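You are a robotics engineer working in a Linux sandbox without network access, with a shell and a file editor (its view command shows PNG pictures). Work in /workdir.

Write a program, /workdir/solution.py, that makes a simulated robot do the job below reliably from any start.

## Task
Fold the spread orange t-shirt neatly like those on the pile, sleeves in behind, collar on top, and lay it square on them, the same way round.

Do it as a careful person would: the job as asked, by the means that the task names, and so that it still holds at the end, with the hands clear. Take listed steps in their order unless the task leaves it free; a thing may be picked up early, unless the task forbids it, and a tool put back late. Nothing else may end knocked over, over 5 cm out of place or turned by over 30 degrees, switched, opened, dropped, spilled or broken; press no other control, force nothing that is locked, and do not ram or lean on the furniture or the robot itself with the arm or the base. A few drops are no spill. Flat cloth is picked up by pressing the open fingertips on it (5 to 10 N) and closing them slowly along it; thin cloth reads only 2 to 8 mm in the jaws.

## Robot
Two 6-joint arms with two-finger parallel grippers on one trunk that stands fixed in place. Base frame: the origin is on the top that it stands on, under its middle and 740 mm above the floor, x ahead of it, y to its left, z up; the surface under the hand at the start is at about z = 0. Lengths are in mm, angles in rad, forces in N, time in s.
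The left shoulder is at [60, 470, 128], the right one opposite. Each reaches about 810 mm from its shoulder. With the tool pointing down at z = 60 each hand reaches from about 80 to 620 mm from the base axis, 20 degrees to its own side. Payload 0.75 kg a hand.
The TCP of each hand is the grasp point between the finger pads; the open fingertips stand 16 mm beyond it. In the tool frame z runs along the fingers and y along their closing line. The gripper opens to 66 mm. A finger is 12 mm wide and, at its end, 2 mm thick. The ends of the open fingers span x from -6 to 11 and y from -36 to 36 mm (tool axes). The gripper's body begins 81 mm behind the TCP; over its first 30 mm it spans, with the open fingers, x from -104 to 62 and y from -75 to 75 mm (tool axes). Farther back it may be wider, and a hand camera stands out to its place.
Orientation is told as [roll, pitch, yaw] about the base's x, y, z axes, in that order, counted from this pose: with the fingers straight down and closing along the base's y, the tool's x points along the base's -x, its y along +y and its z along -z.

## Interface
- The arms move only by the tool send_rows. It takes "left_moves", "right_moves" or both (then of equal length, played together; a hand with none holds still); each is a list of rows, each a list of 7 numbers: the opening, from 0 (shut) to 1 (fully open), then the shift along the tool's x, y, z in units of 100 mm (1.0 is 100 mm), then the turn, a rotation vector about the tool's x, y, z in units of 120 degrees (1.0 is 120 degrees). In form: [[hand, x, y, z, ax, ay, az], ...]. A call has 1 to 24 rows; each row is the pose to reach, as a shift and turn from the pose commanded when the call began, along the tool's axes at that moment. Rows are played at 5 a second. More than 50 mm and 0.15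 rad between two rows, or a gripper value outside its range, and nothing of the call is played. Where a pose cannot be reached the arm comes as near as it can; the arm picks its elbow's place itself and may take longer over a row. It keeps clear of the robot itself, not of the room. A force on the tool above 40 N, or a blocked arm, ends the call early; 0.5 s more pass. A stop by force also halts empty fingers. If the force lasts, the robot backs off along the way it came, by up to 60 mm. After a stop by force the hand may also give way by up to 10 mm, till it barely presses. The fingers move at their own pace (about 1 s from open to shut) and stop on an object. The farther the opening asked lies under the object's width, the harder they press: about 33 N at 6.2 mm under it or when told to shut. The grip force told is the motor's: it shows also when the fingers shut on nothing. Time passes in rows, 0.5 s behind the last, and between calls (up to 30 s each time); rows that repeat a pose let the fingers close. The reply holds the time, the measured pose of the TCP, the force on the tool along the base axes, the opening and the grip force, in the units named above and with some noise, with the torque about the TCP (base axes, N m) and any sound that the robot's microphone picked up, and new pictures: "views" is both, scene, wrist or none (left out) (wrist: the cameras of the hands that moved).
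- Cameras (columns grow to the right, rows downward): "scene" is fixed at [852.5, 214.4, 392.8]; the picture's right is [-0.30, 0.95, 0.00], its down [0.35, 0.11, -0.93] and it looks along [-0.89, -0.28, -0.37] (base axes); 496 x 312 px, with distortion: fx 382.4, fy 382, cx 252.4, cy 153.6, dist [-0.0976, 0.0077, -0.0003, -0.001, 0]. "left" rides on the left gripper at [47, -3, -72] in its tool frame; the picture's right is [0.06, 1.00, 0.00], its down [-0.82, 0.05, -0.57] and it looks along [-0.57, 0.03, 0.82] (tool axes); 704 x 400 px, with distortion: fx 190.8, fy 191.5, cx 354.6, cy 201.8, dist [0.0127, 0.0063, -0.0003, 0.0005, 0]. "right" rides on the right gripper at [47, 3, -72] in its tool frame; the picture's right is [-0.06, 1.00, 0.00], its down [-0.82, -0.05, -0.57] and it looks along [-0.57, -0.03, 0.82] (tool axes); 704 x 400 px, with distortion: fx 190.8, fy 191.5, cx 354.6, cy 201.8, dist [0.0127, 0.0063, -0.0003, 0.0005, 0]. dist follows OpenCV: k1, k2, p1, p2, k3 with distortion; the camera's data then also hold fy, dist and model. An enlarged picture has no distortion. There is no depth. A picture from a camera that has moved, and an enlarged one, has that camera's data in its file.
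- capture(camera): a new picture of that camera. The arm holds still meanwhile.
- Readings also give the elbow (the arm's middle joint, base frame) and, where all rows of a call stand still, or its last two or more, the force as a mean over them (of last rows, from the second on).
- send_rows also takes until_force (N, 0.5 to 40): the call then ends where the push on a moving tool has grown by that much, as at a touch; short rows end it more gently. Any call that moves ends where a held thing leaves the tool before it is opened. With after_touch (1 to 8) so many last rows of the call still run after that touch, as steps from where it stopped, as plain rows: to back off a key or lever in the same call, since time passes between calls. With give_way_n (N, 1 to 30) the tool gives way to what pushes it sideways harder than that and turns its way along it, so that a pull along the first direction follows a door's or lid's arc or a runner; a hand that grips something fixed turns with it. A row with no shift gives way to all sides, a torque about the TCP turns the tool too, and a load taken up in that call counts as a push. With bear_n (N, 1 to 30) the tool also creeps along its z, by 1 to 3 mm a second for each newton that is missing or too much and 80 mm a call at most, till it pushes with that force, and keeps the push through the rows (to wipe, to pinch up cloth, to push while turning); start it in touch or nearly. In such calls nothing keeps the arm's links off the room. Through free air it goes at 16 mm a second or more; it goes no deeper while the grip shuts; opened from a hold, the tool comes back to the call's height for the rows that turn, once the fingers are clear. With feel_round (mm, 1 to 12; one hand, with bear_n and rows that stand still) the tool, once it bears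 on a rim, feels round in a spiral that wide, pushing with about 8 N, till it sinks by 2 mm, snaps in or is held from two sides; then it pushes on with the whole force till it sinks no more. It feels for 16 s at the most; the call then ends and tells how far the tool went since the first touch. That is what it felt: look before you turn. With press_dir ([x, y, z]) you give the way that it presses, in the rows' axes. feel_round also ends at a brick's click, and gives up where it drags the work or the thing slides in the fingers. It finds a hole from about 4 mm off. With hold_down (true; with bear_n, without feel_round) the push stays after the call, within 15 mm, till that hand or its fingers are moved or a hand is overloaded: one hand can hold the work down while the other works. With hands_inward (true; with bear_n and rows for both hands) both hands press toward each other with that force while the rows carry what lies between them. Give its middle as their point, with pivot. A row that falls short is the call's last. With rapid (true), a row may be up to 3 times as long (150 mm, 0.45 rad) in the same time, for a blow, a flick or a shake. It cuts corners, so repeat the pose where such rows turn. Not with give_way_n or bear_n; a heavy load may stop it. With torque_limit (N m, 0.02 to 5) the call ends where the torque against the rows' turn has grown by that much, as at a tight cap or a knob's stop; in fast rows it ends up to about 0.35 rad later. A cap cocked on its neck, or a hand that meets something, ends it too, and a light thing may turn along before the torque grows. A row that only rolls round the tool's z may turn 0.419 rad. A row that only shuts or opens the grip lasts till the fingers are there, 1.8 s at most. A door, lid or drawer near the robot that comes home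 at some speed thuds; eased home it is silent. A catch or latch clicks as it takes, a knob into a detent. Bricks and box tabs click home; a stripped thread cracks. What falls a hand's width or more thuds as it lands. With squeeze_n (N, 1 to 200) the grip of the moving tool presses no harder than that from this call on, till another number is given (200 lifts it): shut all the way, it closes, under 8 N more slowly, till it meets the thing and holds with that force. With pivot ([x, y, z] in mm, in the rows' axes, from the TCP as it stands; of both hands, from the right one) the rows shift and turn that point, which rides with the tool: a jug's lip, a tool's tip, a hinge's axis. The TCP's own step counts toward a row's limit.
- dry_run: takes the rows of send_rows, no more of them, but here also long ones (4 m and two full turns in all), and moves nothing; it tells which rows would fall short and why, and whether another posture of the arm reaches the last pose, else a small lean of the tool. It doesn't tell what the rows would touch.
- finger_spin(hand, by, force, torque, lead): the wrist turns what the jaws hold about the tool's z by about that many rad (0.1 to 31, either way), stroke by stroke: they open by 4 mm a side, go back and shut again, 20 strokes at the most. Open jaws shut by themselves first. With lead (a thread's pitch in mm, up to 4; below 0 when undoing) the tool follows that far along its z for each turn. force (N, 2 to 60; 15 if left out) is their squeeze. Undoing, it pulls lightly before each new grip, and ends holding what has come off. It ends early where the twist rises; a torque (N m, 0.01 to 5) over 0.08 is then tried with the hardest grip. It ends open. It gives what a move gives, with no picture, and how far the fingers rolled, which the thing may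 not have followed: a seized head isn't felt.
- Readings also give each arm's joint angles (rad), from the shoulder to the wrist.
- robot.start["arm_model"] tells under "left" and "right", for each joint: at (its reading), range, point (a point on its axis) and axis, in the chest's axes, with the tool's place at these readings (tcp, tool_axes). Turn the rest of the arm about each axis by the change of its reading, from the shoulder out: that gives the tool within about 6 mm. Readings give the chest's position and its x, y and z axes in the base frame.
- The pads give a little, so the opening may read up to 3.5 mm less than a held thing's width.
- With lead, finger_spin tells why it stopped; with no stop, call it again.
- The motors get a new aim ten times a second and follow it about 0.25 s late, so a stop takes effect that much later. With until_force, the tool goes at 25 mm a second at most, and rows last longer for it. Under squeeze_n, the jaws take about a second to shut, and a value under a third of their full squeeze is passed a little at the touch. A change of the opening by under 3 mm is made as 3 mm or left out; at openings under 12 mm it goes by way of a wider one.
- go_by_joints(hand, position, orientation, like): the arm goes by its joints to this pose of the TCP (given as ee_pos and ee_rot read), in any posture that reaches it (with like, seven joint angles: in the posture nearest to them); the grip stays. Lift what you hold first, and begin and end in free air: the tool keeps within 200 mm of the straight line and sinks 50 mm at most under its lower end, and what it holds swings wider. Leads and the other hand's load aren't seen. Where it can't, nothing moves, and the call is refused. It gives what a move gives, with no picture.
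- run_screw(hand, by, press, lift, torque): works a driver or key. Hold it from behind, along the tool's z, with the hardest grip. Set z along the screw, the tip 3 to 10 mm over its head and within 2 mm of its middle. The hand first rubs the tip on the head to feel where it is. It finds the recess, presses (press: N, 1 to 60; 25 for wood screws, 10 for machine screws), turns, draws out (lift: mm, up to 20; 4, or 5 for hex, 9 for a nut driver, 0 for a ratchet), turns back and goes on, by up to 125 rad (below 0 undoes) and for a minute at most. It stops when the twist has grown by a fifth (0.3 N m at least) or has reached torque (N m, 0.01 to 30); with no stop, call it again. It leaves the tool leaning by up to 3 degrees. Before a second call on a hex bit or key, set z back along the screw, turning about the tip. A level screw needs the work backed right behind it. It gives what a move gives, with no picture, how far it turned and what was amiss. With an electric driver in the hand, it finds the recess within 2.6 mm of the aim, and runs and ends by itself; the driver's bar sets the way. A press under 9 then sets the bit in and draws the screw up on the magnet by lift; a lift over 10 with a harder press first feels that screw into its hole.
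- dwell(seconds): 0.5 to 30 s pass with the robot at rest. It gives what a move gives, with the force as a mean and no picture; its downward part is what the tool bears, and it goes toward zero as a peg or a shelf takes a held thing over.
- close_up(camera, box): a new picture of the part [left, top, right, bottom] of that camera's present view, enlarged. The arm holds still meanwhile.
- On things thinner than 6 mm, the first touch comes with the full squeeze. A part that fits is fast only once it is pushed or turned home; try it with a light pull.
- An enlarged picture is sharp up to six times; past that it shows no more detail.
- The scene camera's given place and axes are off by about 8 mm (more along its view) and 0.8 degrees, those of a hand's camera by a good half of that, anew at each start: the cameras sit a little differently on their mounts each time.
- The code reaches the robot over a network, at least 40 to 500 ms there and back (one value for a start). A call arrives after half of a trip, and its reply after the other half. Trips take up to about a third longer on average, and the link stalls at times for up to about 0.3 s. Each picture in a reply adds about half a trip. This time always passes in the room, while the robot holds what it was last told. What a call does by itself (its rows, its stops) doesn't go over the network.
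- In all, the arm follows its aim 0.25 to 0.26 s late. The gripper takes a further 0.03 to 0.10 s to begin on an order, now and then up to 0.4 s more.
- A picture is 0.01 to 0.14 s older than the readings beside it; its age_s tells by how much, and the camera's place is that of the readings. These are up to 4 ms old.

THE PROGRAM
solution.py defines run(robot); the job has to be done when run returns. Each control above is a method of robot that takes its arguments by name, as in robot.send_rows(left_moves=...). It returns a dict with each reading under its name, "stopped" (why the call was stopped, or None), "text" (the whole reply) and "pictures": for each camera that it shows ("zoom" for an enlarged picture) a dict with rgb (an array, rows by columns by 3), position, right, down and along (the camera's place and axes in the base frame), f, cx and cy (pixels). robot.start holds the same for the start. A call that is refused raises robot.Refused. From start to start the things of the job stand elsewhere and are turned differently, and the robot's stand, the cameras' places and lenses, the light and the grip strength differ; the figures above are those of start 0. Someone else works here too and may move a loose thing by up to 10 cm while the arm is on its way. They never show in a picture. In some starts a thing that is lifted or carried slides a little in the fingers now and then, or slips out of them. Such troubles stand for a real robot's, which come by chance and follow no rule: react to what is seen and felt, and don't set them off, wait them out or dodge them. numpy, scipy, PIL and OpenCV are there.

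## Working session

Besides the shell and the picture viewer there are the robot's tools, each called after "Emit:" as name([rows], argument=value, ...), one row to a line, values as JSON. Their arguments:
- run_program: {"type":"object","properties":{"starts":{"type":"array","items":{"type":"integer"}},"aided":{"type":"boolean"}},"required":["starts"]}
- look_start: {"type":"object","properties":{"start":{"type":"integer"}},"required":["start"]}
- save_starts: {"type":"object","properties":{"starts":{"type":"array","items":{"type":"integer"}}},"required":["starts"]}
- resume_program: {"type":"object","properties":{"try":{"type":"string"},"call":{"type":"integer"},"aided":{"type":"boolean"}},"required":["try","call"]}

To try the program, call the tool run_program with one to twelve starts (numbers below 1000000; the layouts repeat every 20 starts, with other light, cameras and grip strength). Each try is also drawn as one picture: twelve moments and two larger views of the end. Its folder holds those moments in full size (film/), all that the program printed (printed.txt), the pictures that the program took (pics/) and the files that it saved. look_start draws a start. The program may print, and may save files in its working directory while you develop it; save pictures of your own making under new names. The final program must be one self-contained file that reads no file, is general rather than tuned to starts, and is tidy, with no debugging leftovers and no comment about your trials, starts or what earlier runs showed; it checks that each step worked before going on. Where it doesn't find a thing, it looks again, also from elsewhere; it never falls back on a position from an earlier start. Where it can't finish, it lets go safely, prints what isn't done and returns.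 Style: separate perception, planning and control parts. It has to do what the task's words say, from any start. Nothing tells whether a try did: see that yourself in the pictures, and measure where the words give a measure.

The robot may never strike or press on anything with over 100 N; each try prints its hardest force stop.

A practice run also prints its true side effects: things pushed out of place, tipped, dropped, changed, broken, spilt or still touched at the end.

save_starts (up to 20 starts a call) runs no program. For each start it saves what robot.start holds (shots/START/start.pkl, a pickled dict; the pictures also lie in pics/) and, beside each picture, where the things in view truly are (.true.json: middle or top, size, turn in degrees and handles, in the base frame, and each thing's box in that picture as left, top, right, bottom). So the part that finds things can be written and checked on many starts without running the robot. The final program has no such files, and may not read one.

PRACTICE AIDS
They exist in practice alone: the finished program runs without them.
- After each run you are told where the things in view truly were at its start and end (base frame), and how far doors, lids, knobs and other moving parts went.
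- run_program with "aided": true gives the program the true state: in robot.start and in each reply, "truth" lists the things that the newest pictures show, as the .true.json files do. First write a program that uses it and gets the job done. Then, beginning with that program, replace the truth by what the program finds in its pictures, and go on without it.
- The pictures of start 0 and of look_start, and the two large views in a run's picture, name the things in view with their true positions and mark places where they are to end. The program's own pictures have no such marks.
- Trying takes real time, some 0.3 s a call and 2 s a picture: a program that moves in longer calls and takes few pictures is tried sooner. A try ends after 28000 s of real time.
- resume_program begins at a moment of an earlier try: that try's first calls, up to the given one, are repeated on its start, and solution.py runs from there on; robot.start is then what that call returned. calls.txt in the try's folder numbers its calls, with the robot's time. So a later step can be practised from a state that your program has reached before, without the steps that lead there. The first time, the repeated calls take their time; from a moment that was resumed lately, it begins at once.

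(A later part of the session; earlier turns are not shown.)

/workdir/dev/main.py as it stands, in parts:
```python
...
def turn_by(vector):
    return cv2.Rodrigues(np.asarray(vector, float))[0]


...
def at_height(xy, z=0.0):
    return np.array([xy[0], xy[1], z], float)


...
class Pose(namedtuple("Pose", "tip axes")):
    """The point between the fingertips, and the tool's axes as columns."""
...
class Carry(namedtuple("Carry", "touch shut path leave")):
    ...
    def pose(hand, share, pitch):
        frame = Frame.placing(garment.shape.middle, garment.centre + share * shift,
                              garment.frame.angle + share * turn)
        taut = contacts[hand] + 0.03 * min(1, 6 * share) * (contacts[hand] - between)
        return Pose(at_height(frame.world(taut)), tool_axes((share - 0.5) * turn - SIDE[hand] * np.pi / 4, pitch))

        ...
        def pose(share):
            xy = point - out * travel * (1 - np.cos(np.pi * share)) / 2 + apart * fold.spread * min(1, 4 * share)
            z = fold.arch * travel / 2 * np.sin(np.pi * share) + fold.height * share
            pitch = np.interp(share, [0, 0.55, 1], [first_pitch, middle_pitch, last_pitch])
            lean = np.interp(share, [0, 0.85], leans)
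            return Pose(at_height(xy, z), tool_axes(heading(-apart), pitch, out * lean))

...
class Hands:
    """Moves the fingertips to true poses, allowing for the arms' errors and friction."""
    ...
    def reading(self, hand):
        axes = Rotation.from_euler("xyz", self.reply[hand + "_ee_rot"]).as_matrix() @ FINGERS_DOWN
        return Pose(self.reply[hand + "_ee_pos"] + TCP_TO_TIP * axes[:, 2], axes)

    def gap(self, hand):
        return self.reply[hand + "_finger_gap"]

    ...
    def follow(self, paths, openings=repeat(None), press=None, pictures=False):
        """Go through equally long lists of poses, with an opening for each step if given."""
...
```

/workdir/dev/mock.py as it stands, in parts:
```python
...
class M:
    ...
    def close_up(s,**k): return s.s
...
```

View /tmp/a.png

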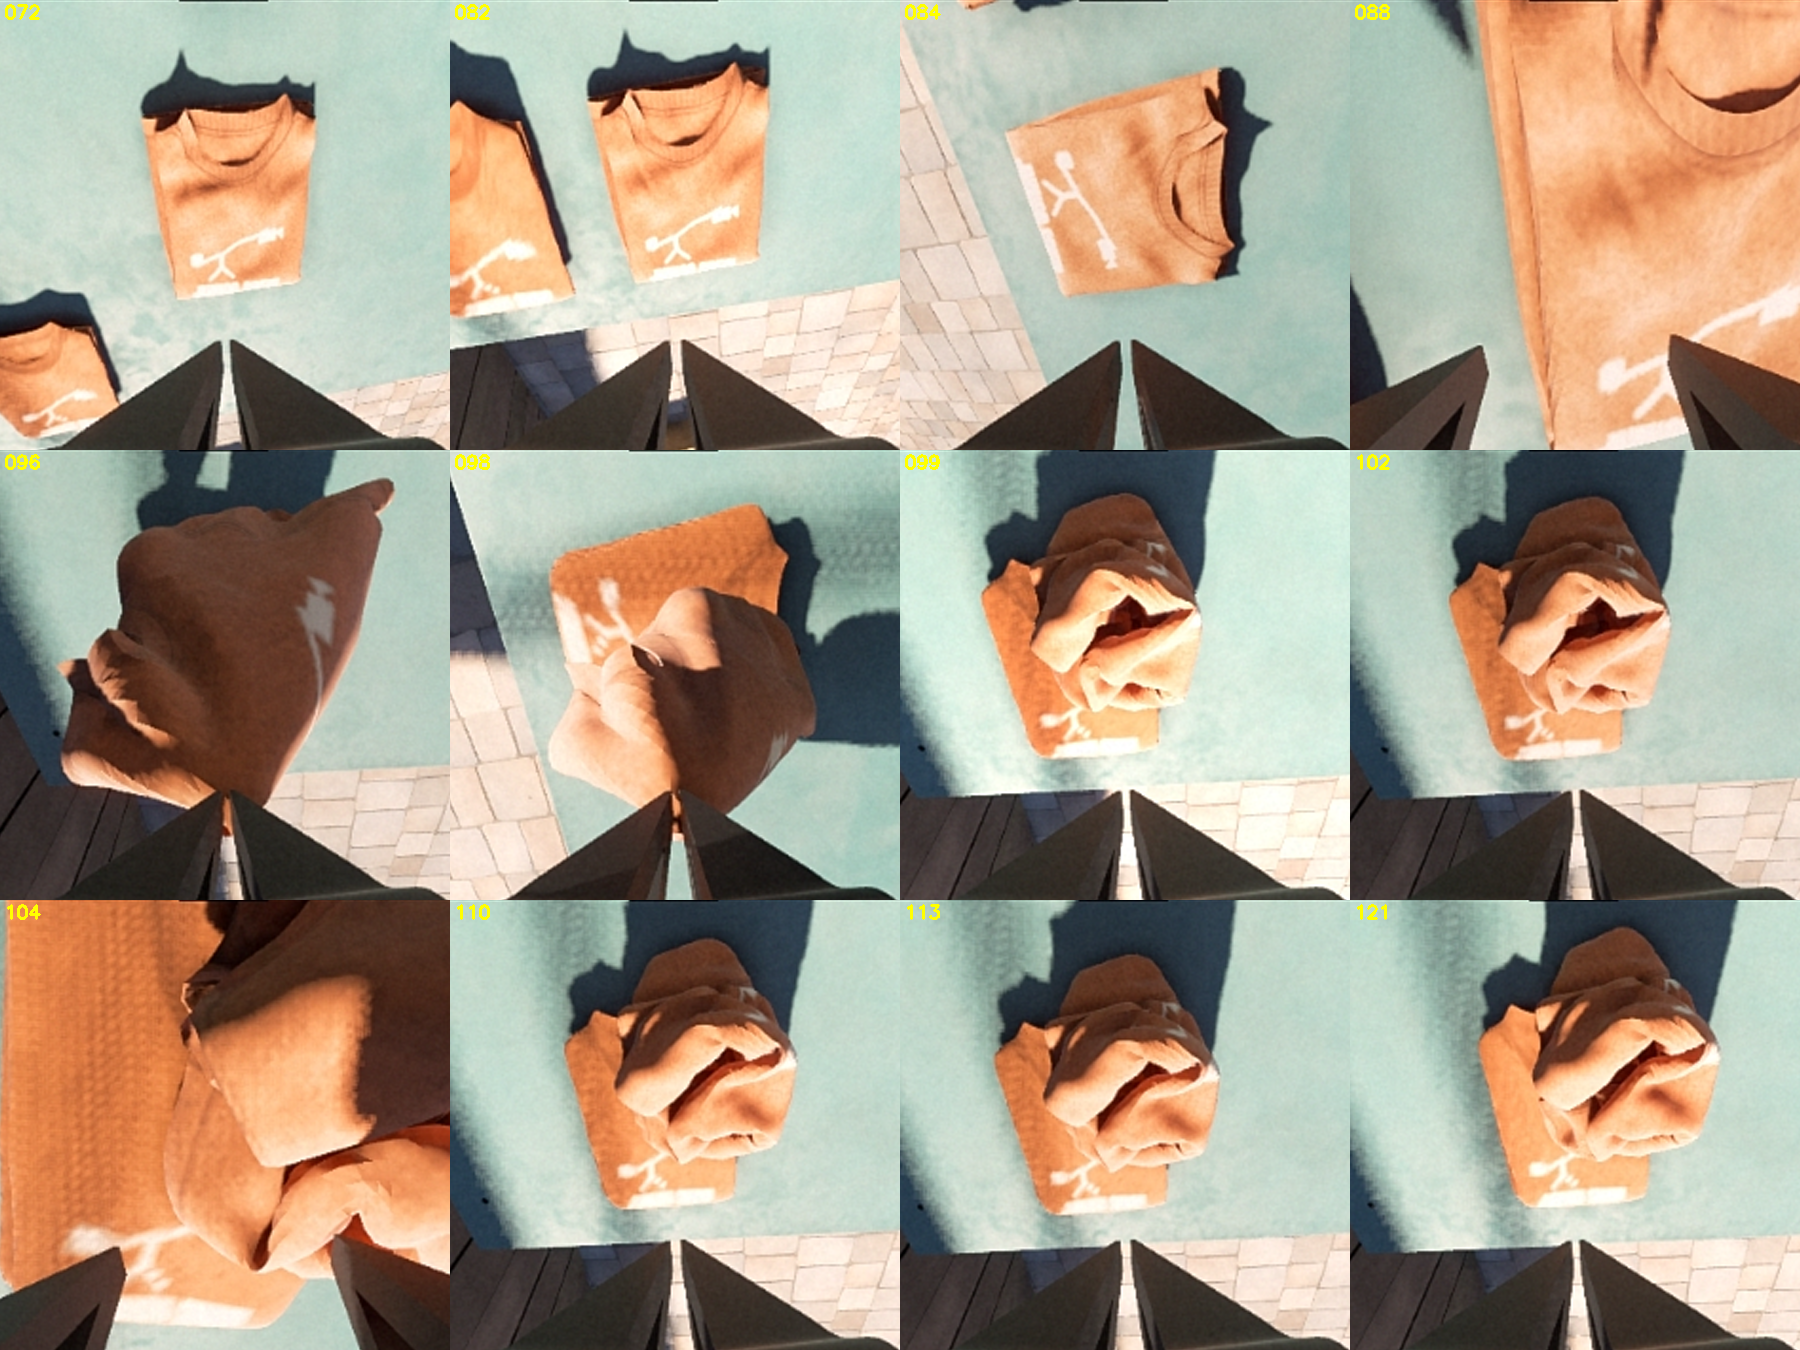

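View /tmp/b.png

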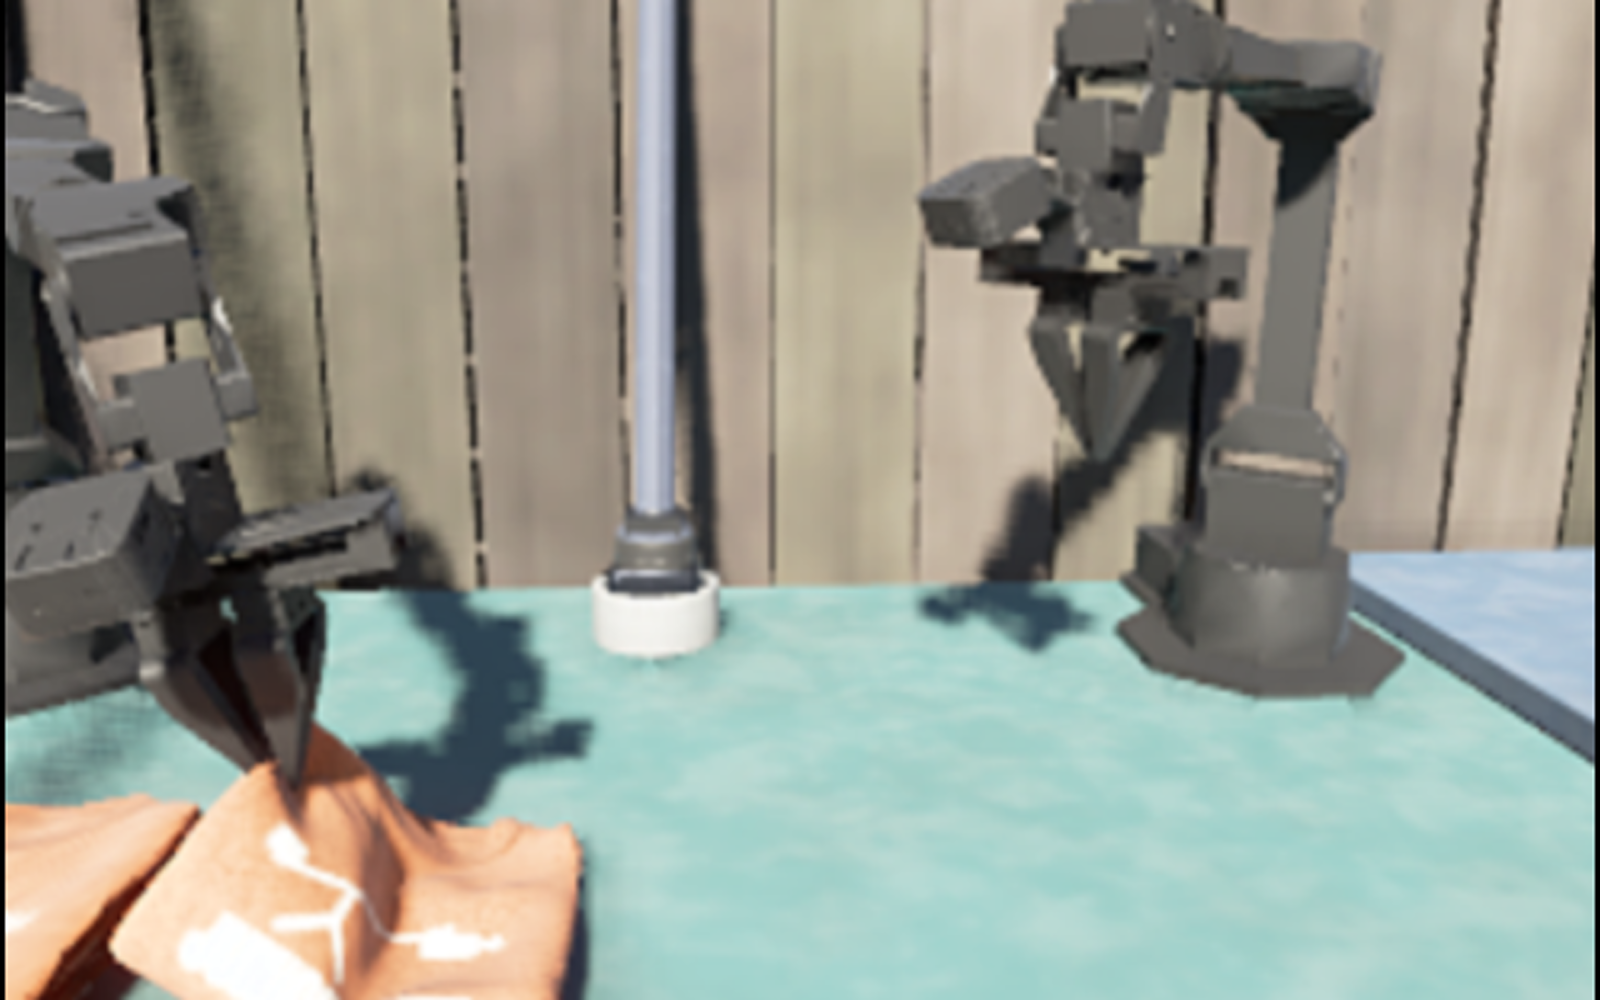

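```bash
cd /workdir/dev; for f in rel.sh hook.py mkprobe.sh show.sh show2.sh; do echo "--- $f"; cat $f; done; ls -t ../runs | head -40; ls -t | head
```

```text
--- rel.sh
#!/bin/sh
/workdir/dev/mkprobe.sh <<E
def run(robot):
    h = Hands(robot); p = h.pose("right"); back = np.array([0., 1.])
    for rows in $1:
        h.follow({"right": [Pose(p.tip + at_height(-a * back, u), turn_by([l - 0.7, 0, 0]) @ p.axes) for a, u, l, _ in rows]}, [r[3] for r in rows], pictures=True)
E
--- hook.py


# ---------------------------------------------------------------- development hook
import pickle, time, traceback
_LAY = [[608.0, 232.0], [574.0, 309.0], [594.0, 286.0], [577.0, 278.0], [605.0, 296.0], [577.0, 314.0], [623.0, 219.0], [542.0, 348.0], [611.0, 294.0], [539.0, 306.0], [581.0, 251.0], [572.0, 276.0], [605.0, 271.0], [551.0, 292.0], [615.0, 300.0], [564.0, 347.0], [584.0, 272.0], [609.0, 259.0], [609.0, 306.0], [578.0, 331.0]]
_STEPS = ["survey", "find_pile", "turn_across", "fold_near_side", "fold_far_side", "turn_lengthwise", "fold_in_half", "bring_along", "lay_on_pile", "pat_flat"]
Job.fold_near_side = lambda s: s.fold_side(-1); Job.fold_far_side = lambda s: s.fold_side(1); _NOW = [None]
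Job.turn_across = lambda s: s.line_up(SPREAD_SLIDE, across_place(s.shirt, s.pile), ACROSS, id)
Job.turn_lengthwise = lambda s: s.line_up(STRIP_SLIDE, LENGTHWISE_AT, LENGTHWISE, id)
Job.bring_along = lambda s: None
_LOG = []; _TR = {}; _DUMP = []; _SC = {}
def _p(*a): _LOG.append(' '.join(str(np.round(x, 1).tolist()) if isinstance(x, (np.ndarray, float, np.floating)) else str(x) for x in a))
def _note(r):
    for t in r.get('truth') or []:
        if t['name'] == 'orange t-shirt': _TR['shirt'] = t
        elif 'folded' in t['name'] and t['centre'][2] > 20: _TR['pile'] = t
def _desc(g): return f"c {np.round(g.centre,1)} neck {np.round(g.frame.origin,1)} a {np.degrees(wrap(g.frame.angle)):.1f} WLH {np.round(g.shape[2:],1)} misfit {g.misfit():.1f} ext {np.round(g.contour.min(0))} {np.round(g.contour.max(0))}"
def _truth():
    t = _TR.get('shirt', {})
    _p('   TRUTH', {k: np.round(v).astype(int).tolist() for k, v in t.items() if k in ('corners', 'own_corners', 'neck', 'top_z')}, 'pile', _TR.get('pile', {}).get('centre'), _TR.get('pile', {}).get('yaw'))
def _wrapm(cls, name, after):
    f = getattr(cls, name)
    def g(self, *a, **k):
        try: return f(self, *a, **k)
        finally: after(self, *a, **k)
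    setattr(cls, name, g)
def _sent(H, rows, o):
    r = H.reply; _note(r)
    for h in rows[0]:
        m = H.arms[h].forward(H.joints[h]); s = H.reading(h)
        _p(f"  {r['t']:.1f}", h[0], len(rows), 'P' if 'bear_n' in o else '-', H.pose(h).tip, 'err', s.tip - m.tip, 'F', r[h + '_force'], 'gap', r[h + '_finger_gap'], r['stopped'] or '')
    for l in r['text'].split('\n'):
        if not l.startswith(('t:', 'left_', 'right_', 'chest', 'left joints', 'right joints', 'truth')): _p('   >>', l[:300])
    if CFG.get('film') and min(H.pose(h).tip[2] for h in rows[0]) < 150:
        _zoom(H.robot, np.mean([H.pose(h).tip[:2] for h in rows[0]], 0) + CFG.get('off', 0), CFG['film'])
        t = _TR['shirt']; c = np.array(t['centre']); _p('   REL neck', np.array(t['neck']) - c, 'hem', np.array(t['own_corners'])[:2] - c, 'c', c, t['top_z'])
        if CFG.get('wrist'): H.robot.capture(camera=CFG['wrist'])
_DROP = {}; _CNT = [None]
_send0 = Hands._send
def _send1(H, rows, o):
    if 'bear_n' in o: _CNT[0] = 0 if list(rows[-1].values())[0][1] < 1 else None
    elif _CNT[0] is not None:
        _CNT[0] += 1
        if _DROP.get('step') == _NOW[0] and _DROP['call'] == _CNT[0]:
            k = _DROP['row']; r = rows[k]
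            rows = rows[:k] + [{h: (p, 30 if h[0] in _DROP['hands'] else g) for h, (p, g) in r.items()}] * 5 + [r] * 3
            _p('DROP', _DROP, len(rows)); _DROP.clear(); _send0(H, rows, o)
            for h in r: H.command[h] = H.reading(h); H.joints[h] = H.arms[h].inverse(H.command[h])
            raise CutShort('slip')
    return _send0(H, rows, o)
Hands._send = _send1
_MOVE = {}; _line0 = Job.line_up
def _line1(job, *a):
    if _MOVE.get('step') == _NOW[0] and not _MOVE.get('late'):
        for k in _MOVE['what']:
            g = getattr(job, k); setattr(job, k, g._replace(frame=Frame(g.frame.origin + _MOVE['by'], g.frame.angle)))
        if 'pile' in _MOVE['what']: a = (a[0], a[1] + _MOVE['by'], *a[2:])
        _p('MOVE', _MOVE); _MOVE.clear()
    return _line0(job, *a)
Job.line_up = _line1
def _late(job, *a):
    if _MOVE.get('late'):
        for k in _MOVE['what']:
            g = getattr(job, k); setattr(job, k, g._replace(frame=Frame(g.frame.origin + _MOVE['by'], g.frame.angle)))
        _p('MOVE', _MOVE); _MOVE.clear()
_wrapm(Job, 'bring_alongside', _late)
_wrapm(Hands, '_send', _sent)
def _wrapf(name, show):
    f = globals()[name]
    def g(*a, **k):
        t = time.process_time(); r = f(*a, **k); _p(name, show(r), 'cpu', time.process_time() - t); return r
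    globals()[name] = g
_wrapf('search', lambda r: f"{np.round(r[0].origin)} {r[0].angle:.2f} score {r[1]:.2f}")
_wrapf('measure', _desc)
_wrapf('still_there', str)
_wrapf('calibrate', lambda r: f"{np.round(r[0].half).astype(int).tolist()} {np.round(r[1].origin,1)} {np.degrees(r[1].angle):.1f} agree {np.round(r[2],2).tolist()}")
def _zoom(robot, c, r=200):
    p = _SC; R = np.array([p['right'], p['down'], p['along']]); q = (np.array([[c[0] + x, c[1] + y, z] for x in (-r, r) for y in (-r, r) for z in (0, 70)]) - p['position']) @ R.T
    uv = q[:, :2] / q[:, 2:] * p['f'] + [p['cx'], p['cy']]; a = np.clip(uv.min(0), 0, [470, 290]); b = np.clip(uv.max(0), a + 20, [495, 311])
    _note(robot.close_up(camera='scene', box=[int(a[0]), int(a[1]), int(b[0]), int(b[1])]))
def _gauge(job):
    H = job.hands; arm = job.arms['right']; c = job.pile.centre; out = {}
    v = View(arm, H.reading('right'), H.reply['pictures']['right'], True); M = turn_by(arm.errors[9:]) @ v.mount.axes
    for name, right, down, off, tilt in (('near', (0, 1, 0), (1, 0, 0), (-110, 0), 0.), ('far', (0, 1, 0), (1, 0, 0), (65, 0), 0.), ('left', (-1, 0, 0), (0, 1, 0), (0, 95), .1), ('right', (-1, 0, 0), (0, 1, 0), (0, -95), .1)):
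        A = turn_by(.0175 * UP) @ np.array([right, down, (0, 0, -1)], float).T @ turn_by([-.65, 0, 0]); T = A @ M.T
        pose = Pose(at_height(c + off, 280) - T @ (v.mount.tip + arm.errors[6:9]), T)
        if not arm.reaches(pose): _p('gauge unreachable', name, arm.inverse(pose)); continue
        H.move({'right': pose}, 3); r = H.robot.close_up(camera='right', box=[160, 10, 550, 390]); pic = r['pictures']['zoom']
        place, axes = View(arm, H.reading('right'), pic, True).camera()
        for t in r['truth']:
            k = 'shirt' if t['name'] == 'orange t-shirt' else 'pile' if t['centre'][2] > 20 else None
            if not k: continue
            row = t['box'][1 if name in ('near', 'right') else 3]; ray = axes @ [0, (row - pic['cy']) / pic['f'], 1]
            P = place + ray * (50 - place[2]) / ray[2]; out[name, k] = Frame(_TR['pile']['centre'][:2], .0175).local(P[:2])[0 if name in ('near', 'far') else 1]
    _p('GAUGE', *[f"{n} {out.get((n, 'shirt'), 0):.0f}/{out.get((n, 'pile'), 0):.0f}" for n in ('near', 'far', 'right', 'left')], f"L {out['far', 'shirt'] - out['near', 'shirt']:.0f} W {out['left', 'shirt'] - out['right', 'shirt']:.0f}")
def _state(job): return dict(err={h: a.errors.tolist() for h, a in job.arms.items()}, **{k: g and (g.shape.half.tolist(), *g.shape[1:2], *map(float, g.shape[2:]), g.frame.origin.tolist(), float(g.frame.angle)) for k, g in (('shirt', job.shirt), ('pile', job.pile))})
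def run(robot):
    try:
        if 'STATE' in CFG: robot.start.setdefault('arm_model', CFG['AM'])
        _note(robot.start)
        _SC.update(robot.start.get('pictures', {}).get('scene') or robot.capture(camera='scene')['pictures']['scene'])
        if 'STATE' not in CFG: pickle.dump({**{k: v for k, v in robot.start.items() if k != 'pictures'}, 'pictures': {c: {k: v for k, v in p.items() if k != 'rgb'} for c, p in robot.start['pictures'].items()}}, open('start.pkl', 'wb'))
        job = Job(robot)
        if 'STATE' in CFG:
            s = CFG['STATE']
            for h in SIDE: job.arms[h].errors = np.array(s['err'][h])
            for k in ('shirt', 'pile'):
                sh = Shape(np.array(s[k][0]), *s[k][1:5]); setattr(job, k, Garment(sh, Frame(*s[k][5:]), sh.outline()))
            job.look_at_shirt()
        if 'VAR' in CFG:
            CFG['SET'] = min(CFG['VAR'], key=lambda v: np.linalg.norm(v[0] - _SC['position']))[1]
        for name, kw in CFG.get('SET', {}).items():
            _p('SET', name, kw); o = globals()[name]
            globals()[name] = {**o, **kw} if isinstance(o, dict) else o._replace(**kw) if hasattr(o, '_replace') else kw
        if 'pre' in CFG: CFG['pre'](job)
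        for step in _STEPS[CFG.get('first', 0):CFG.get('last')]:
            _p('==', step); _NOW[0] = step; getattr(job, step)()
            if CFG.get('zoom', 1) and step not in _STEPS[:3]: _zoom(robot, job.shirt.centre, 200 if job.shirt.shape.length > 300 else 125)
            _truth(); _DUMP.append((step, job.hands.reply['t'], _state(job), dict(_TR)))
        if CFG.get('gauge'): _gauge(job)
    except Exception:
        _p(traceback.format_exc()); print(traceback.format_exc()[-200:])
    finally:
        open('log.txt', 'w').write('\n'.join(_LOG) + '\n'); pickle.dump(_DUMP, open('dump.pkl', 'wb'))
--- mkprobe.sh
#!/bin/sh
# mkprobe.sh < body : main.py with another run()
{ cat /workdir/dev/main.py; echo; cat; } > /workdir/solution.py
--- show.sh
R=${1:-$(ls -d runs/* | tail -1)}; P=$R/pics
cut -c1-250 $R/printed.txt | grep -E "${2:-TRUTH|close|bear|>>|!!}" | head -40
python3 dev/m.py dev/v.png 3 560 $(ls $P/*_zoom.png | tail -${3:-8}) $(ls $P/*_right.png | tail -1)
--- show2.sh
# show2.sh NRUNS NZOOM
F=""
for R in $(ls -d runs/* | tail -$1); do P=$R/pics; echo $R
cut -c1-250 $R/printed.txt | grep -E "close|>>|!!" | head -10; grep TRUTH $R/printed.txt | tail -1 | cut -c1-300
F="$F $(ls $P/*_zoom.png | tail -$2) $(ls $P/*_right.png | tail -1)"
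done
python3 dev/m.py dev/v.png $(($2+1)) $((1760/($2+1))) $F
091_start642418
091_start197489
091_start286275
091_start375061
091_start542555
091_start464846
091_start631347
091_start908703
091_start720130
091_start731204
091_start553632
091_start819917
088_start226974
088_start549887
088_start115793
088_start560515
088_start994612
088_start338140
088_start772250
088_start438704
088_start883431
088_start661068
088_start449326
088_start327522
087_start615259
087_start94980
087_start726441
087_start948805
087_start504078
087_start392897
087_start482089
087_start281716
087_start216349
087_start170535
087_start837623
087_start105166
086_start482089
085_start482089
084_start482089
083_start482089
seq.py
main_091.py
main.py
over4.py
over3.py
over2.py
over.py
main_087.py
rel.sh
last.py
```

```bash
cd /workdir/dev; cat > rel.sh <<'EOF'
#!/bin/sh
/workdir/dev/mkprobe.sh <<E
def run(robot):
    h = Hands(robot); p = h.pose("right"); back = np.array([0., 1.])
    print(np.round(p.tip), np.round(p.axes, 2).tolist(), h.gap("right"), robot.start["right_force"])
    robot.capture(camera="right")
    for rows in $1:
        h.follow({"right": [Pose(p.tip + at_height(-a * back, u), turn_by([l - 0.7, 0, 0]) @ p.axes) for a, u, l, _ in rows]}, [r[3] for r in rows], pictures=True)
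        print(h.reply["t"], np.round(h.reading("right").tip), h.gap("right"), h.reply["right_force"])
E
EOF
./rel.sh "[[(0,0,.7,26)]*5,[(10,4,.6,26)],[(16,10,.4,26)],[(16,16,.2,26)],[(12,24,0,26)],[(12,45,0,26)],[(12,70,0,26)],[(12,95,0,26)]]"
```

```text
(no output)
```

Emit:
resume_program(try="091_start642418", call=67)

```text
start 642418: the program ran to its end; ended at 233 s after 9 calls; force stops 0; side effects: none; picture: runs/093_start642418/film.png
truly, at the start (base frame, mm): orange t-shirt middle [374.0, 144.0, 2.0], its own corners (two of the hem, then the upper outer ends) [[609.0, 306.0, 2.0], [602.0, -27.0, 2.0], [254.0, -106.0, 3.0], [264.0, 399.0, 3.0]], the middle of its top edge [171.0, 148.0, 2.0], 100% lying open; folded orange t-shirt middle [437.0, -297.0, 31.0], turned 91.0 degrees; folded orange t-shirt middle [439.0, -300.0, 10.0], turned 89.0 degrees
truly, at the end (base frame, mm): orange t-shirt middle [444.0, -296.0, 56.0], its own corners (two of the hem, then the upper outer ends) [[345.0, -325.0, 53.0], [339.0, -281.0, 56.0], [431.0, -327.0, 53.0], [428.0, -249.0, 50.0]], the middle of its top edge [341.0, -309.0, 56.0], 24% lying open; folded orange t-shirt middle [437.0, -297.0, 31.0], turned 91.0 degrees; folded orange t-shirt middle [439.0, -300.0, 10.0], turned 89.0 degrees
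[ 461. -373.   69.] [[-0.99, 0.11, 0.04], [0.11, 0.71, 0.7], [0.05, 0.7, -0.72]] 5.1 [0.4, 0.7, 0.7]
222.8 [ 458. -373.   71.] 25.8 [0.7, -0.6, 1.1]
224.2 [ 456. -384.   70.] 26.2 [0.1, -1.1, -1.1]
225.8 [ 456. -392.   76.] 25.8 [-0.9, -0.7, -1.5]
227.3 [ 457. -390.   82.] 25.8 [1.6, 0.2, -2.0]
229.0 [ 457. -387.   92.] 25.8 [-0.5, 0.0, -2.2]
230.4 [ 456. -386.  112.] 25.8 [0.5, 0.5, -2.2]
231.7 [ 457. -386.  137.] 25.8 [0.4, 1.2, -1.2]
233.0 [ 456. -386.  164.] 25.8 [0.7, -0.1, -0.7]
```

```bash
cd /workdir; ls runs/093_start642418/pics; cat dev/m.py; python3 dev/m.py /tmp/a.png 3 600 $(ls runs/093_start642418/pics/*_right.png | tail -9)
```

```text
096_right.json
096_right.png
097_right.json
097_right.png
098_right.json
098_right.png
099_right.json
099_right.png
101_right.json
101_right.png
102_right.json
102_right.png
103_right.json
103_right.png
104_right.json
104_right.png
105_right.json
105_right.png
import sys,cv2,numpy as np
# m.py out cols width files...
out,cols,w=sys.argv[1],int(sys.argv[2]),int(sys.argv[3])
ims=[]
for f in sys.argv[4:]:
    im=cv2.imread(f); h=int(im.shape[0]*w/im.shape[1]); im=cv2.resize(im,(w,h),interpolation=cv2.INTER_AREA if w<im.shape[1] else cv2.INTER_CUBIC)
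    lab='/'.join(f.split('/')[-3:]).replace('/pics','').replace('.png','').replace('runs/','')
    cv2.putText(im,lab,(3,13),0,0.42,(0,0,0),3);cv2.putText(im,lab,(3,13),0,0.42,(0,255,255),1); ims.append(im)
H=max(i.shape[0] for i in ims)
ims=[np.pad(i,((0,H-i.shape[0]),(0,0),(0,0))) for i in ims]
while len(ims)%cols: ims.append(np.zeros_like(ims[0]))
cv2.imwrite(out,np.vstack([np.hstack(ims[k:k+cols]) for k in range(0,len(ims),cols)]))
```

View /tmp/a.png

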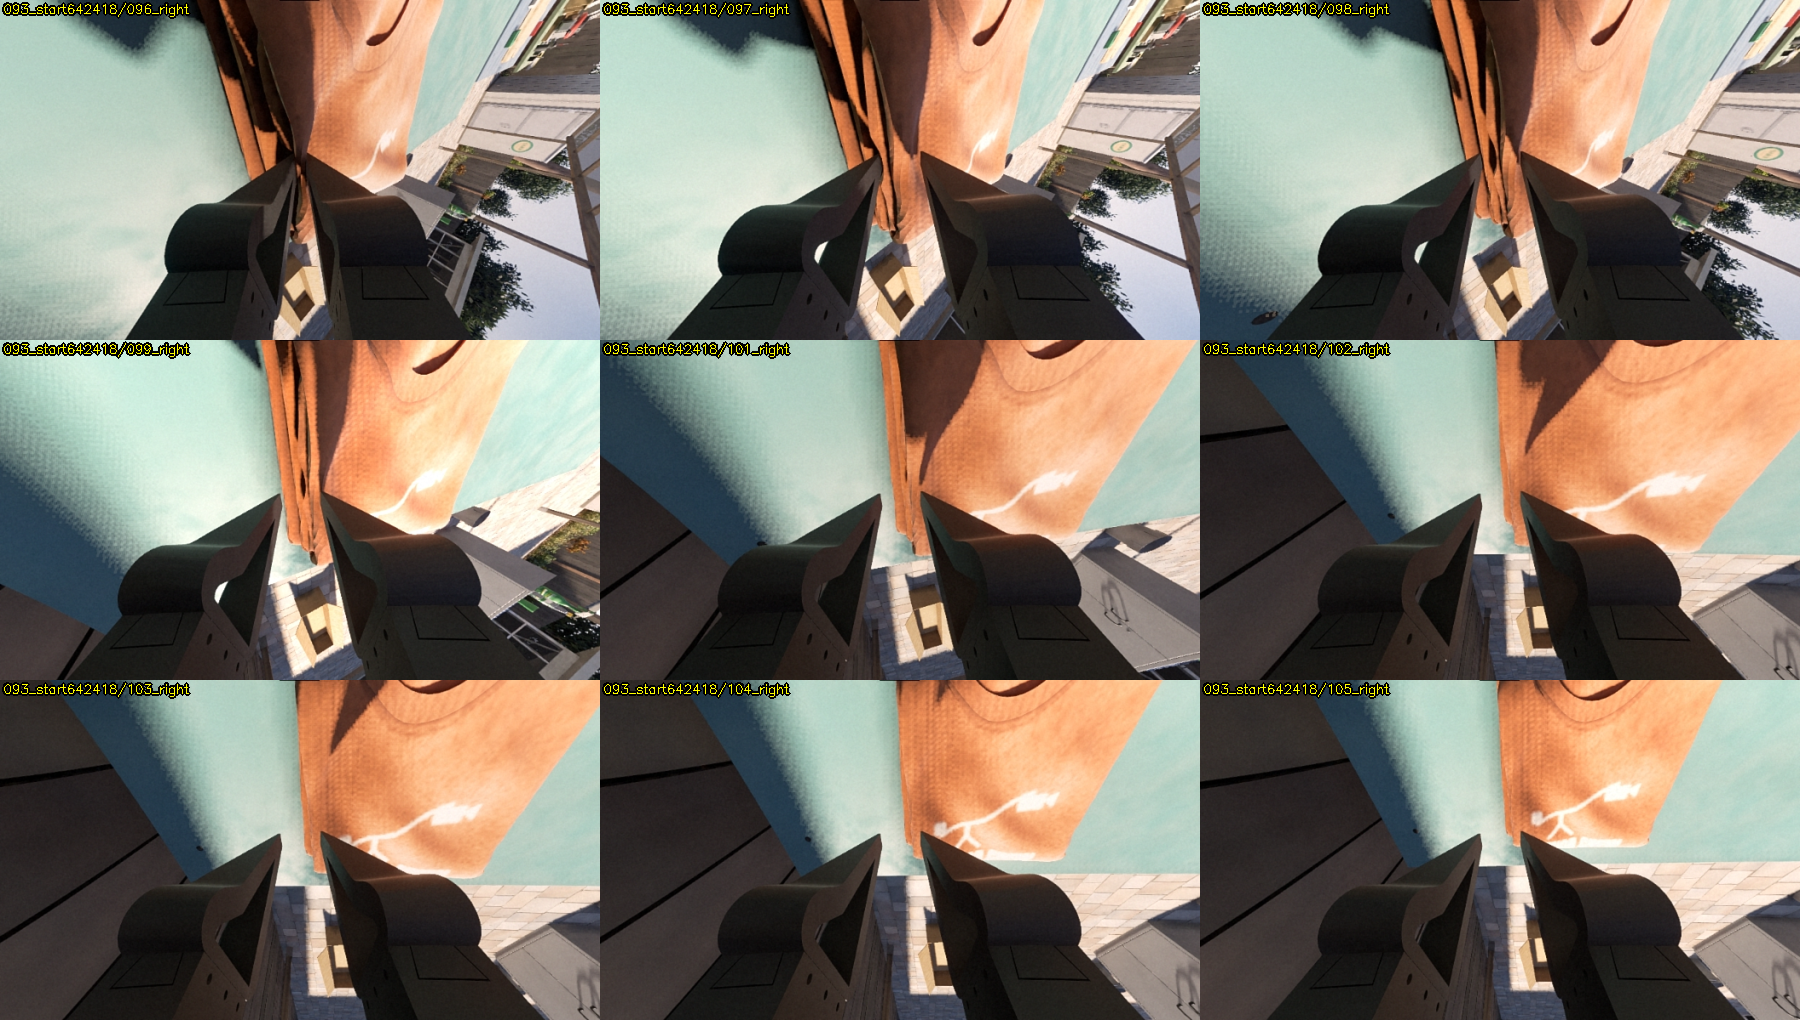

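```bash
cd /workdir/dev; ./mkprobe.sh <<'E'
def run(robot):
    h = Hands(robot); p = h.pose("right")
    print(np.round(p.tip), np.round(p.axes, 2).tolist(), h.gap("right"), robot.start["right_force"]); print(robot.start["text"][:1500])
    robot.capture(camera="right")
    robot.close_up(camera="right", box=[270, 110, 440, 250])
    robot.capture(camera="scene")
    robot.dwell(seconds=2)
    robot.capture(camera="right")
    h.follow({"right": [p] * 5}, repeat(66), pictures=True)
    robot.capture(camera="scene")
E
```

```text
(no output)
```

Emit:
resume_program(try="091_start642418", call=68)

```text
start 642418: the program ran to its end; ended at 233 s after 7 calls; force stops 0; side effects: crew tee is still touched; picture: runs/094_start642418/film.png
truly, at the start (base frame, mm): orange t-shirt middle [374.0, 144.0, 2.0], its own corners (two of the hem, then the upper outer ends) [[609.0, 306.0, 2.0], [602.0, -27.0, 2.0], [254.0, -106.0, 3.0], [264.0, 399.0, 3.0]], the middle of its top edge [171.0, 148.0, 2.0], 100% lying open; folded orange t-shirt middle [437.0, -297.0, 31.0], turned 91.0 degrees; folded orange t-shirt middle [439.0, -300.0, 10.0], turned 89.0 degrees
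truly, at the end (base frame, mm): orange t-shirt middle [444.0, -300.0, 68.0], its own corners (two of the hem, then the upper outer ends) [[345.0, -326.0, 54.0], [340.0, -291.0, 63.0], [435.0, -328.0, 82.0], [428.0, -259.0, 50.0]], the middle of its top edge [354.0, -329.0, 62.0], 22% lying open; folded orange t-shirt middle [437.0, -297.0, 31.0], turned 91.0 degrees; folded orange t-shirt middle [439.0, -300.0, 10.0], turned 89.0 degrees
[ 454. -382.  155.] [[-0.99, 0.1, -0.0], [0.1, 0.99, 0.09], [0.01, 0.09, -1.0]] 26.2 [0.6, 0.4, -2.0]
t: 224.0
left_ee_pos: [303.8, 252.5, 216.6]
left_ee_rot: [0.033, 0.016, -1.027]
left_force: [-0.2, -0.2, -0.6]
left_wrist_torque: [-0.01, -0.02, -0.01]
left_finger_gap: 3.1
left_finger_force: 0.1
left_joint angles: [0.75, -0.103, 0.0, 1.728, -0.035, 1.524, -0.276]
left_elbow: [81.2, 451.2, 432.9]
right_ee_pos: [450.3, -384.0, 172.2]
right_ee_rot: [0.084, 0.023, -0.102]
right_force: [0.6, 0.4, -2.0]
right_wrist_torque: [-0.01, -0.05, 0.0]
right_finger_gap: 26.2
right_finger_force: 0.7
right_joint angles: [0.173, 0.147, 0.0, 1.576, 0.087, 1.421, 0.262]
right_elbow: [161.0, -452.0, 415.9]
right joints allow a turn about the tool's z of: [2.793, -3.316]
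chest position: [-0.1, -0.0, 128.0]
chest axes: [[1.0, 0.0, 0.0], [0.0, 1.0, 0.0], [0.0, 0.0, 1.0]]
```

```bash
cd /workdir; R=$(ls -d runs/* | tail -1); ls $R/pics; python3 dev/m.py /tmp/a.png 3 600 $(ls $R/pics/*.png | tail -6)
```

```text
098_right.json
098_right.png
099_zoom.json
099_zoom.png
100_scene.json
100_scene.png
102_right.json
102_right.png
103_right.json
103_right.png
104_scene.json
104_scene.png
```

View /tmp/a.png

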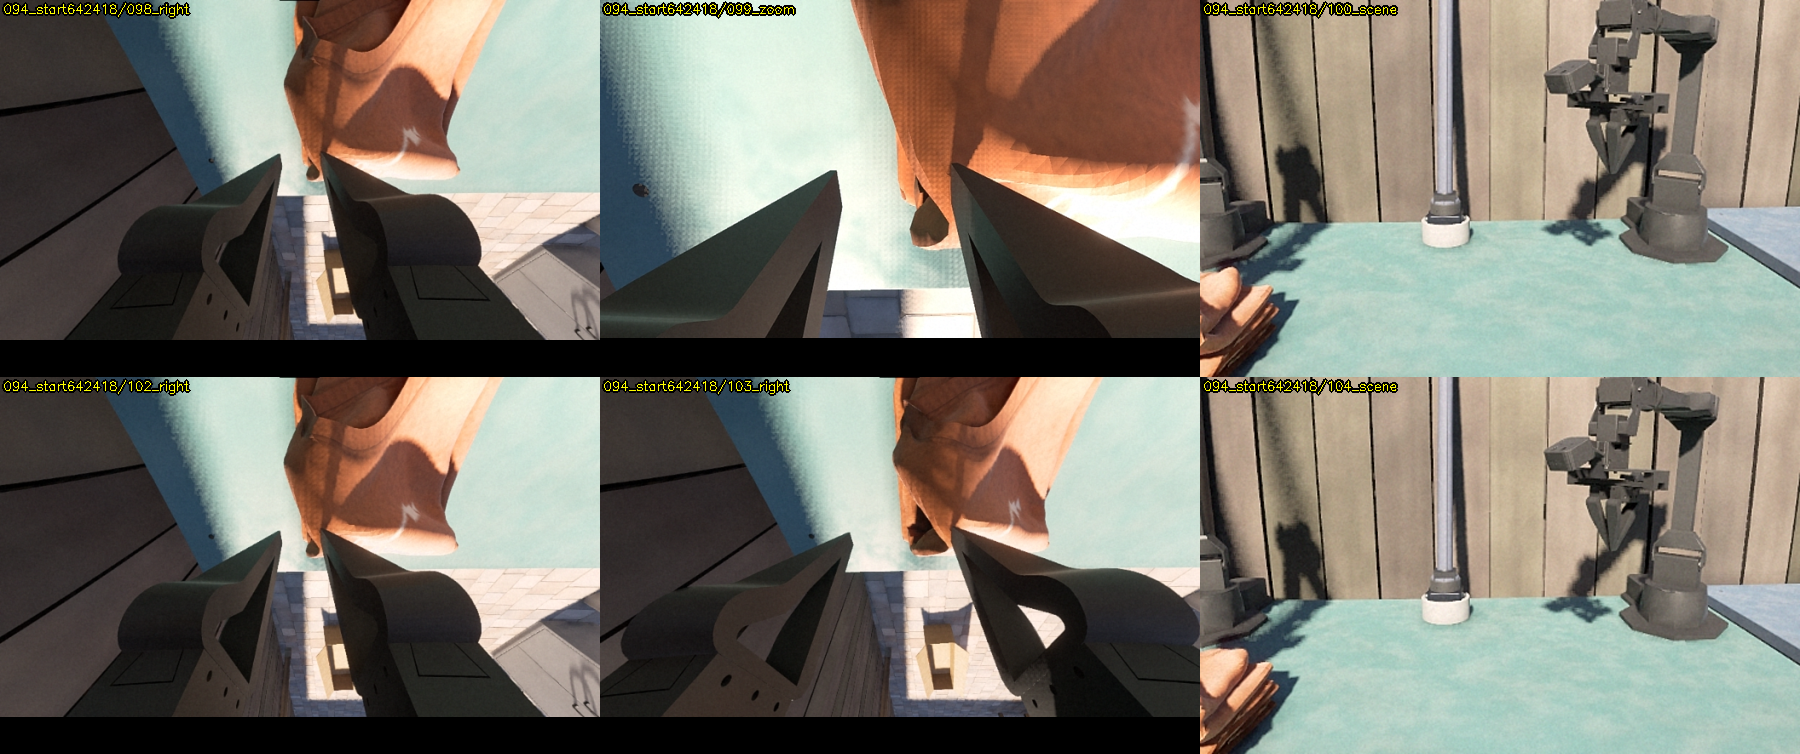

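```bash
cd /workdir; ls -d runs/*482089; for r in runs/*482089; do echo "== $r: $(wc -l < $r/calls.txt) calls"; head -3 $r/calls.txt | tr '\n' ';'; tail -3 $r/calls.txt | tr '\n' ';'; echo; awk '/^def run/{n++} n==2' $r/solution.py; ls $r/pics/*.png | xargs -n1 basename | tail -12 | tr '\n' ' '; echo; done
```

```text
runs/074_start482089
runs/075_start482089
runs/076_start482089
runs/077_start482089
runs/078_start482089
runs/079_start482089
runs/080_start482089
runs/081_start482089
runs/082_start482089
runs/083_start482089
runs/084_start482089
runs/085_start482089
runs/086_start482089
runs/087_start482089
== runs/074_start482089: 68 calls
1 3.7 s send_rows;2 6.4 s send_rows;3 9.5 s send_rows;66 205.7 s send_rows;67 209.8 s send_rows;68 214.0 s send_rows;
077_right.png 078_right.png 080_left.png 080_right.png 081_right.png 082_right.png 091_left.png 091_right.png 092_right.png 093_left.png 093_right.png 095_right.png 
== runs/075_start482089: 63 calls
1 3.7 s send_rows;2 6.4 s send_rows;3 9.5 s send_rows;61 188.4 s capture;62 188.9 s capture;63 189.3 s capture;
087_right.png 088_left.png 089_scene.png 
== runs/076_start482089: 66 calls
1 3.7 s send_rows;2 6.4 s send_rows;3 9.5 s send_rows;64 196.2 s capture;65 196.7 s capture;66 197.1 s capture;
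092_right.png 093_left.png 094_scene.png 
== runs/077_start482089: 67 calls
1 3.7 s send_rows;2 6.4 s send_rows;3 9.5 s send_rows;65 198.8 s capture;66 199.3 s capture;67 199.8 s capture;
093_right.png 094_left.png 095_scene.png 
== runs/078_start482089: 69 calls
1 3.7 s send_rows;2 6.4 s send_rows;3 9.5 s send_rows;67 203.1 s send_rows;68 204.5 s send_rows;69 205.8 s send_rows;
def run(robot):
    h = Hands(robot); p = h.pose("right"); back = np.array([0., 1.])
    for o in (26, 36, 48, 62):
        h.follow({"right": [p] * 4}, repeat(o), pictures=True)
    for away, up in ((15, 5), (32, 12)):
        h.follow({"right": [p.shifted(at_height(-away * back, up))] * 2}, pictures=True)
092_right.png 093_right.png 094_right.png 095_right.png 096_right.png 097_right.png 
== runs/079_start482089: 65 calls
1 3.7 s send_rows;2 6.4 s send_rows;3 9.5 s send_rows;63 195.9 s send_rows;64 198.7 s send_rows;65 200.3 s send_rows;
def run(robot):
    h = Hands(robot); p = h.pose("right"); back = np.array([0., 1.])
    rows = [(0,0,26)]*5+[(15,5,26),(32,12,26),(50,25,26),(60,60,26)]
    h.follow({"right": [p.shifted(at_height(-a * back, u)) for a, u, _ in rows]}, [o for _, _, o in rows], pictures=True)
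    h.rise(["right"], 100)
092_right.png 
== runs/080_start482089: 65 calls
1 3.7 s send_rows;2 6.4 s send_rows;3 9.5 s send_rows;63 195.9 s send_rows;64 198.9 s send_rows;65 200.6 s send_rows;
def run(robot):
    h = Hands(robot); p = h.pose("right"); back = np.array([0., 1.])
    rows = [(0,0,45)]*5+[(15,5,45),(32,12,45),(50,25,45),(60,60,45)]
    h.follow({"right": [p.shifted(at_height(-a * back, u)) for a, u, _ in rows]}, [o for _, _, o in rows], pictures=True)
    h.rise(["right"], 100)
092_right.png 
== runs/081_start482089: 65 calls
1 3.7 s send_rows;2 6.4 s send_rows;3 9.5 s send_rows;63 195.9 s send_rows;64 198.7 s send_rows;65 200.3 s send_rows;
def run(robot):
    h = Hands(robot); p = h.pose("right"); back = np.array([0., 1.])
    rows = [(0,0,26)]*5+[(10,12,26),(22,26,26),(35,42,26),(50,60,26)]
    h.follow({"right": [p.shifted(at_height(-a * back, u)) for a, u, _ in rows]}, [o for _, _, o in rows], pictures=True)
    h.rise(["right"], 100)
092_right.png 
== runs/082_start482089: 65 calls
1 3.7 s send_rows;2 6.4 s send_rows;3 9.5 s send_rows;63 195.9 s send_rows;64 199.1 s send_rows;65 200.7 s send_rows;
def run(robot):
    h = Hands(robot); p = h.pose("right"); back = np.array([0., 1.])
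    rows = [(0,0,26)]*3+[(0,4,40),(0,8,54),(0,11,62),(0,11,62),(15,14,62),(32,20,62),(50,32,62),(60,65,62)]
    h.follow({"right": [p.shifted(at_height(-a * back, u)) for a, u, _ in rows]}, [o for _, _, o in rows], pictures=True)
    h.rise(["right"], 100)
092_right.png 
== runs/083_start482089: 69 calls
1 3.7 s send_rows;2 6.4 s send_rows;3 9.5 s send_rows;67 202.8 s send_rows;68 204.0 s send_rows;69 205.5 s send_rows;
def run(robot):
    h = Hands(robot); p = h.pose("right"); back = np.array([0., 1.])
    for rows in [[(0,0,.7,26)]*4+[(0,5,.5,26),(0,10,.3,26),(0,15,.1,26),(0,20,0,26)],[(0,35,0,26),(0,50,0,26)],[(0,80,0,26)],[(0,110,0,26)],[(0,150,0,26)],[(0,200,0,26)]]:
        h.follow({"right": [Pose(p.tip + at_height(-a * back, u), turn_by([l - 0.7, 0, 0]) @ p.axes) for a, u, l, _ in rows]}, [r[3] for r in rows], pictures=True)
092_right.png 093_right.png 094_right.png 095_right.png 096_right.png 097_right.png 
== runs/084_start482089: 69 calls
1 3.7 s send_rows;2 6.4 s send_rows;3 9.5 s send_rows;67 201.7 s send_rows;68 203.0 s send_rows;69 204.4 s send_rows;
def run(robot):
    h = Hands(robot); p = h.pose("right"); back = np.array([0., 1.])
    for rows in [[(0,0,.7,26)]*4+[(-5,10,.7,26),(-10,25,.7,26)],[(-30,45,.7,26)],[(-60,55,.7,26)],[(-60,90,.7,26)],[(-60,130,.7,26)],[(-60,200,.7,26)]]:
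        h.follow({"right": [Pose(p.tip + at_height(-a * back, u), turn_by([l - 0.7, 0, 0]) @ p.axes) for a, u, l, _ in rows]}, [r[3] for r in rows], pictures=True)
092_right.png 093_right.png 094_right.png 095_right.png 096_right.png 097_right.png 
== runs/085_start482089: 65 calls
1 3.7 s send_rows;2 6.4 s send_rows;3 9.5 s send_rows;63 195.9 s send_rows;64 199.9 s send_rows;65 201.7 s send_rows;
def run(robot):
    h = Hands(robot); p = h.pose("right"); back = np.array([0., 1.])
    for rows in [[(0,0,.7,26)]*5+[(10,4,.6,26),(16,10,.4,26),(16,16,.2,26),(12,24,0,26),(12,45,0,26),(12,70,0,26),(12,95,0,26)],[(0,200,0,26)]*2]:
        h.follow({"right": [Pose(p.tip + at_height(-a * back, u), turn_by([l - 0.7, 0, 0]) @ p.axes) for a, u, l, _ in rows]}, [r[3] for r in rows], pictures=True)
092_right.png 093_right.png 
== runs/086_start482089: 65 calls
1 3.7 s send_rows;2 6.4 s send_rows;3 9.5 s send_rows;63 195.9 s send_rows;64 200.1 s send_rows;65 201.9 s send_rows;
def run(robot):
    h = Hands(robot); p = h.pose("right"); back = np.array([0., 1.])
    for rows in [[(0,0,.7,26)]*5+[(8,4,.55,26),(10,10,.35,26),(10,16,.1,26),(6,24,-.15,26),(6,45,-.15,26),(6,70,-.15,26),(6,95,-.15,26)],[(0,200,0,26)]*2]:
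        h.follow({"right": [Pose(p.tip + at_height(-a * back, u), turn_by([l - 0.7, 0, 0]) @ p.axes) for a, u, l, _ in rows]}, [r[3] for r in rows], pictures=True)
092_right.png 093_right.png 
== runs/087_start482089: 86 calls
1 3.7 s send_rows;2 6.5 s send_rows;3 9.4 s send_rows;84 233.7 s send_rows;85 236.6 s send_rows;86 240.8 s send_rows;
077_right.png 078_right.png 080_left.png 080_right.png 081_right.png 082_right.png 091_left.png 091_right.png 092_right.png 114_left.png 114_right.png 115_right.png 
```

```bash
cd /workdir; cp dev/main.py solution.py; python3 dev/m.py /tmp/a.png 3 600 runs/078_start482089/pics/09{2,5,7}_right.png runs/079_start482089/pics/092_right.png runs/080_start482089/pics/092_right.png runs/081_start482089/pics/092_right.png runs/083_start482089/pics/09{2,3,4}_right.png runs/084_start482089/pics/09{2,3,4}_right.png
```

```text
(no output)
```

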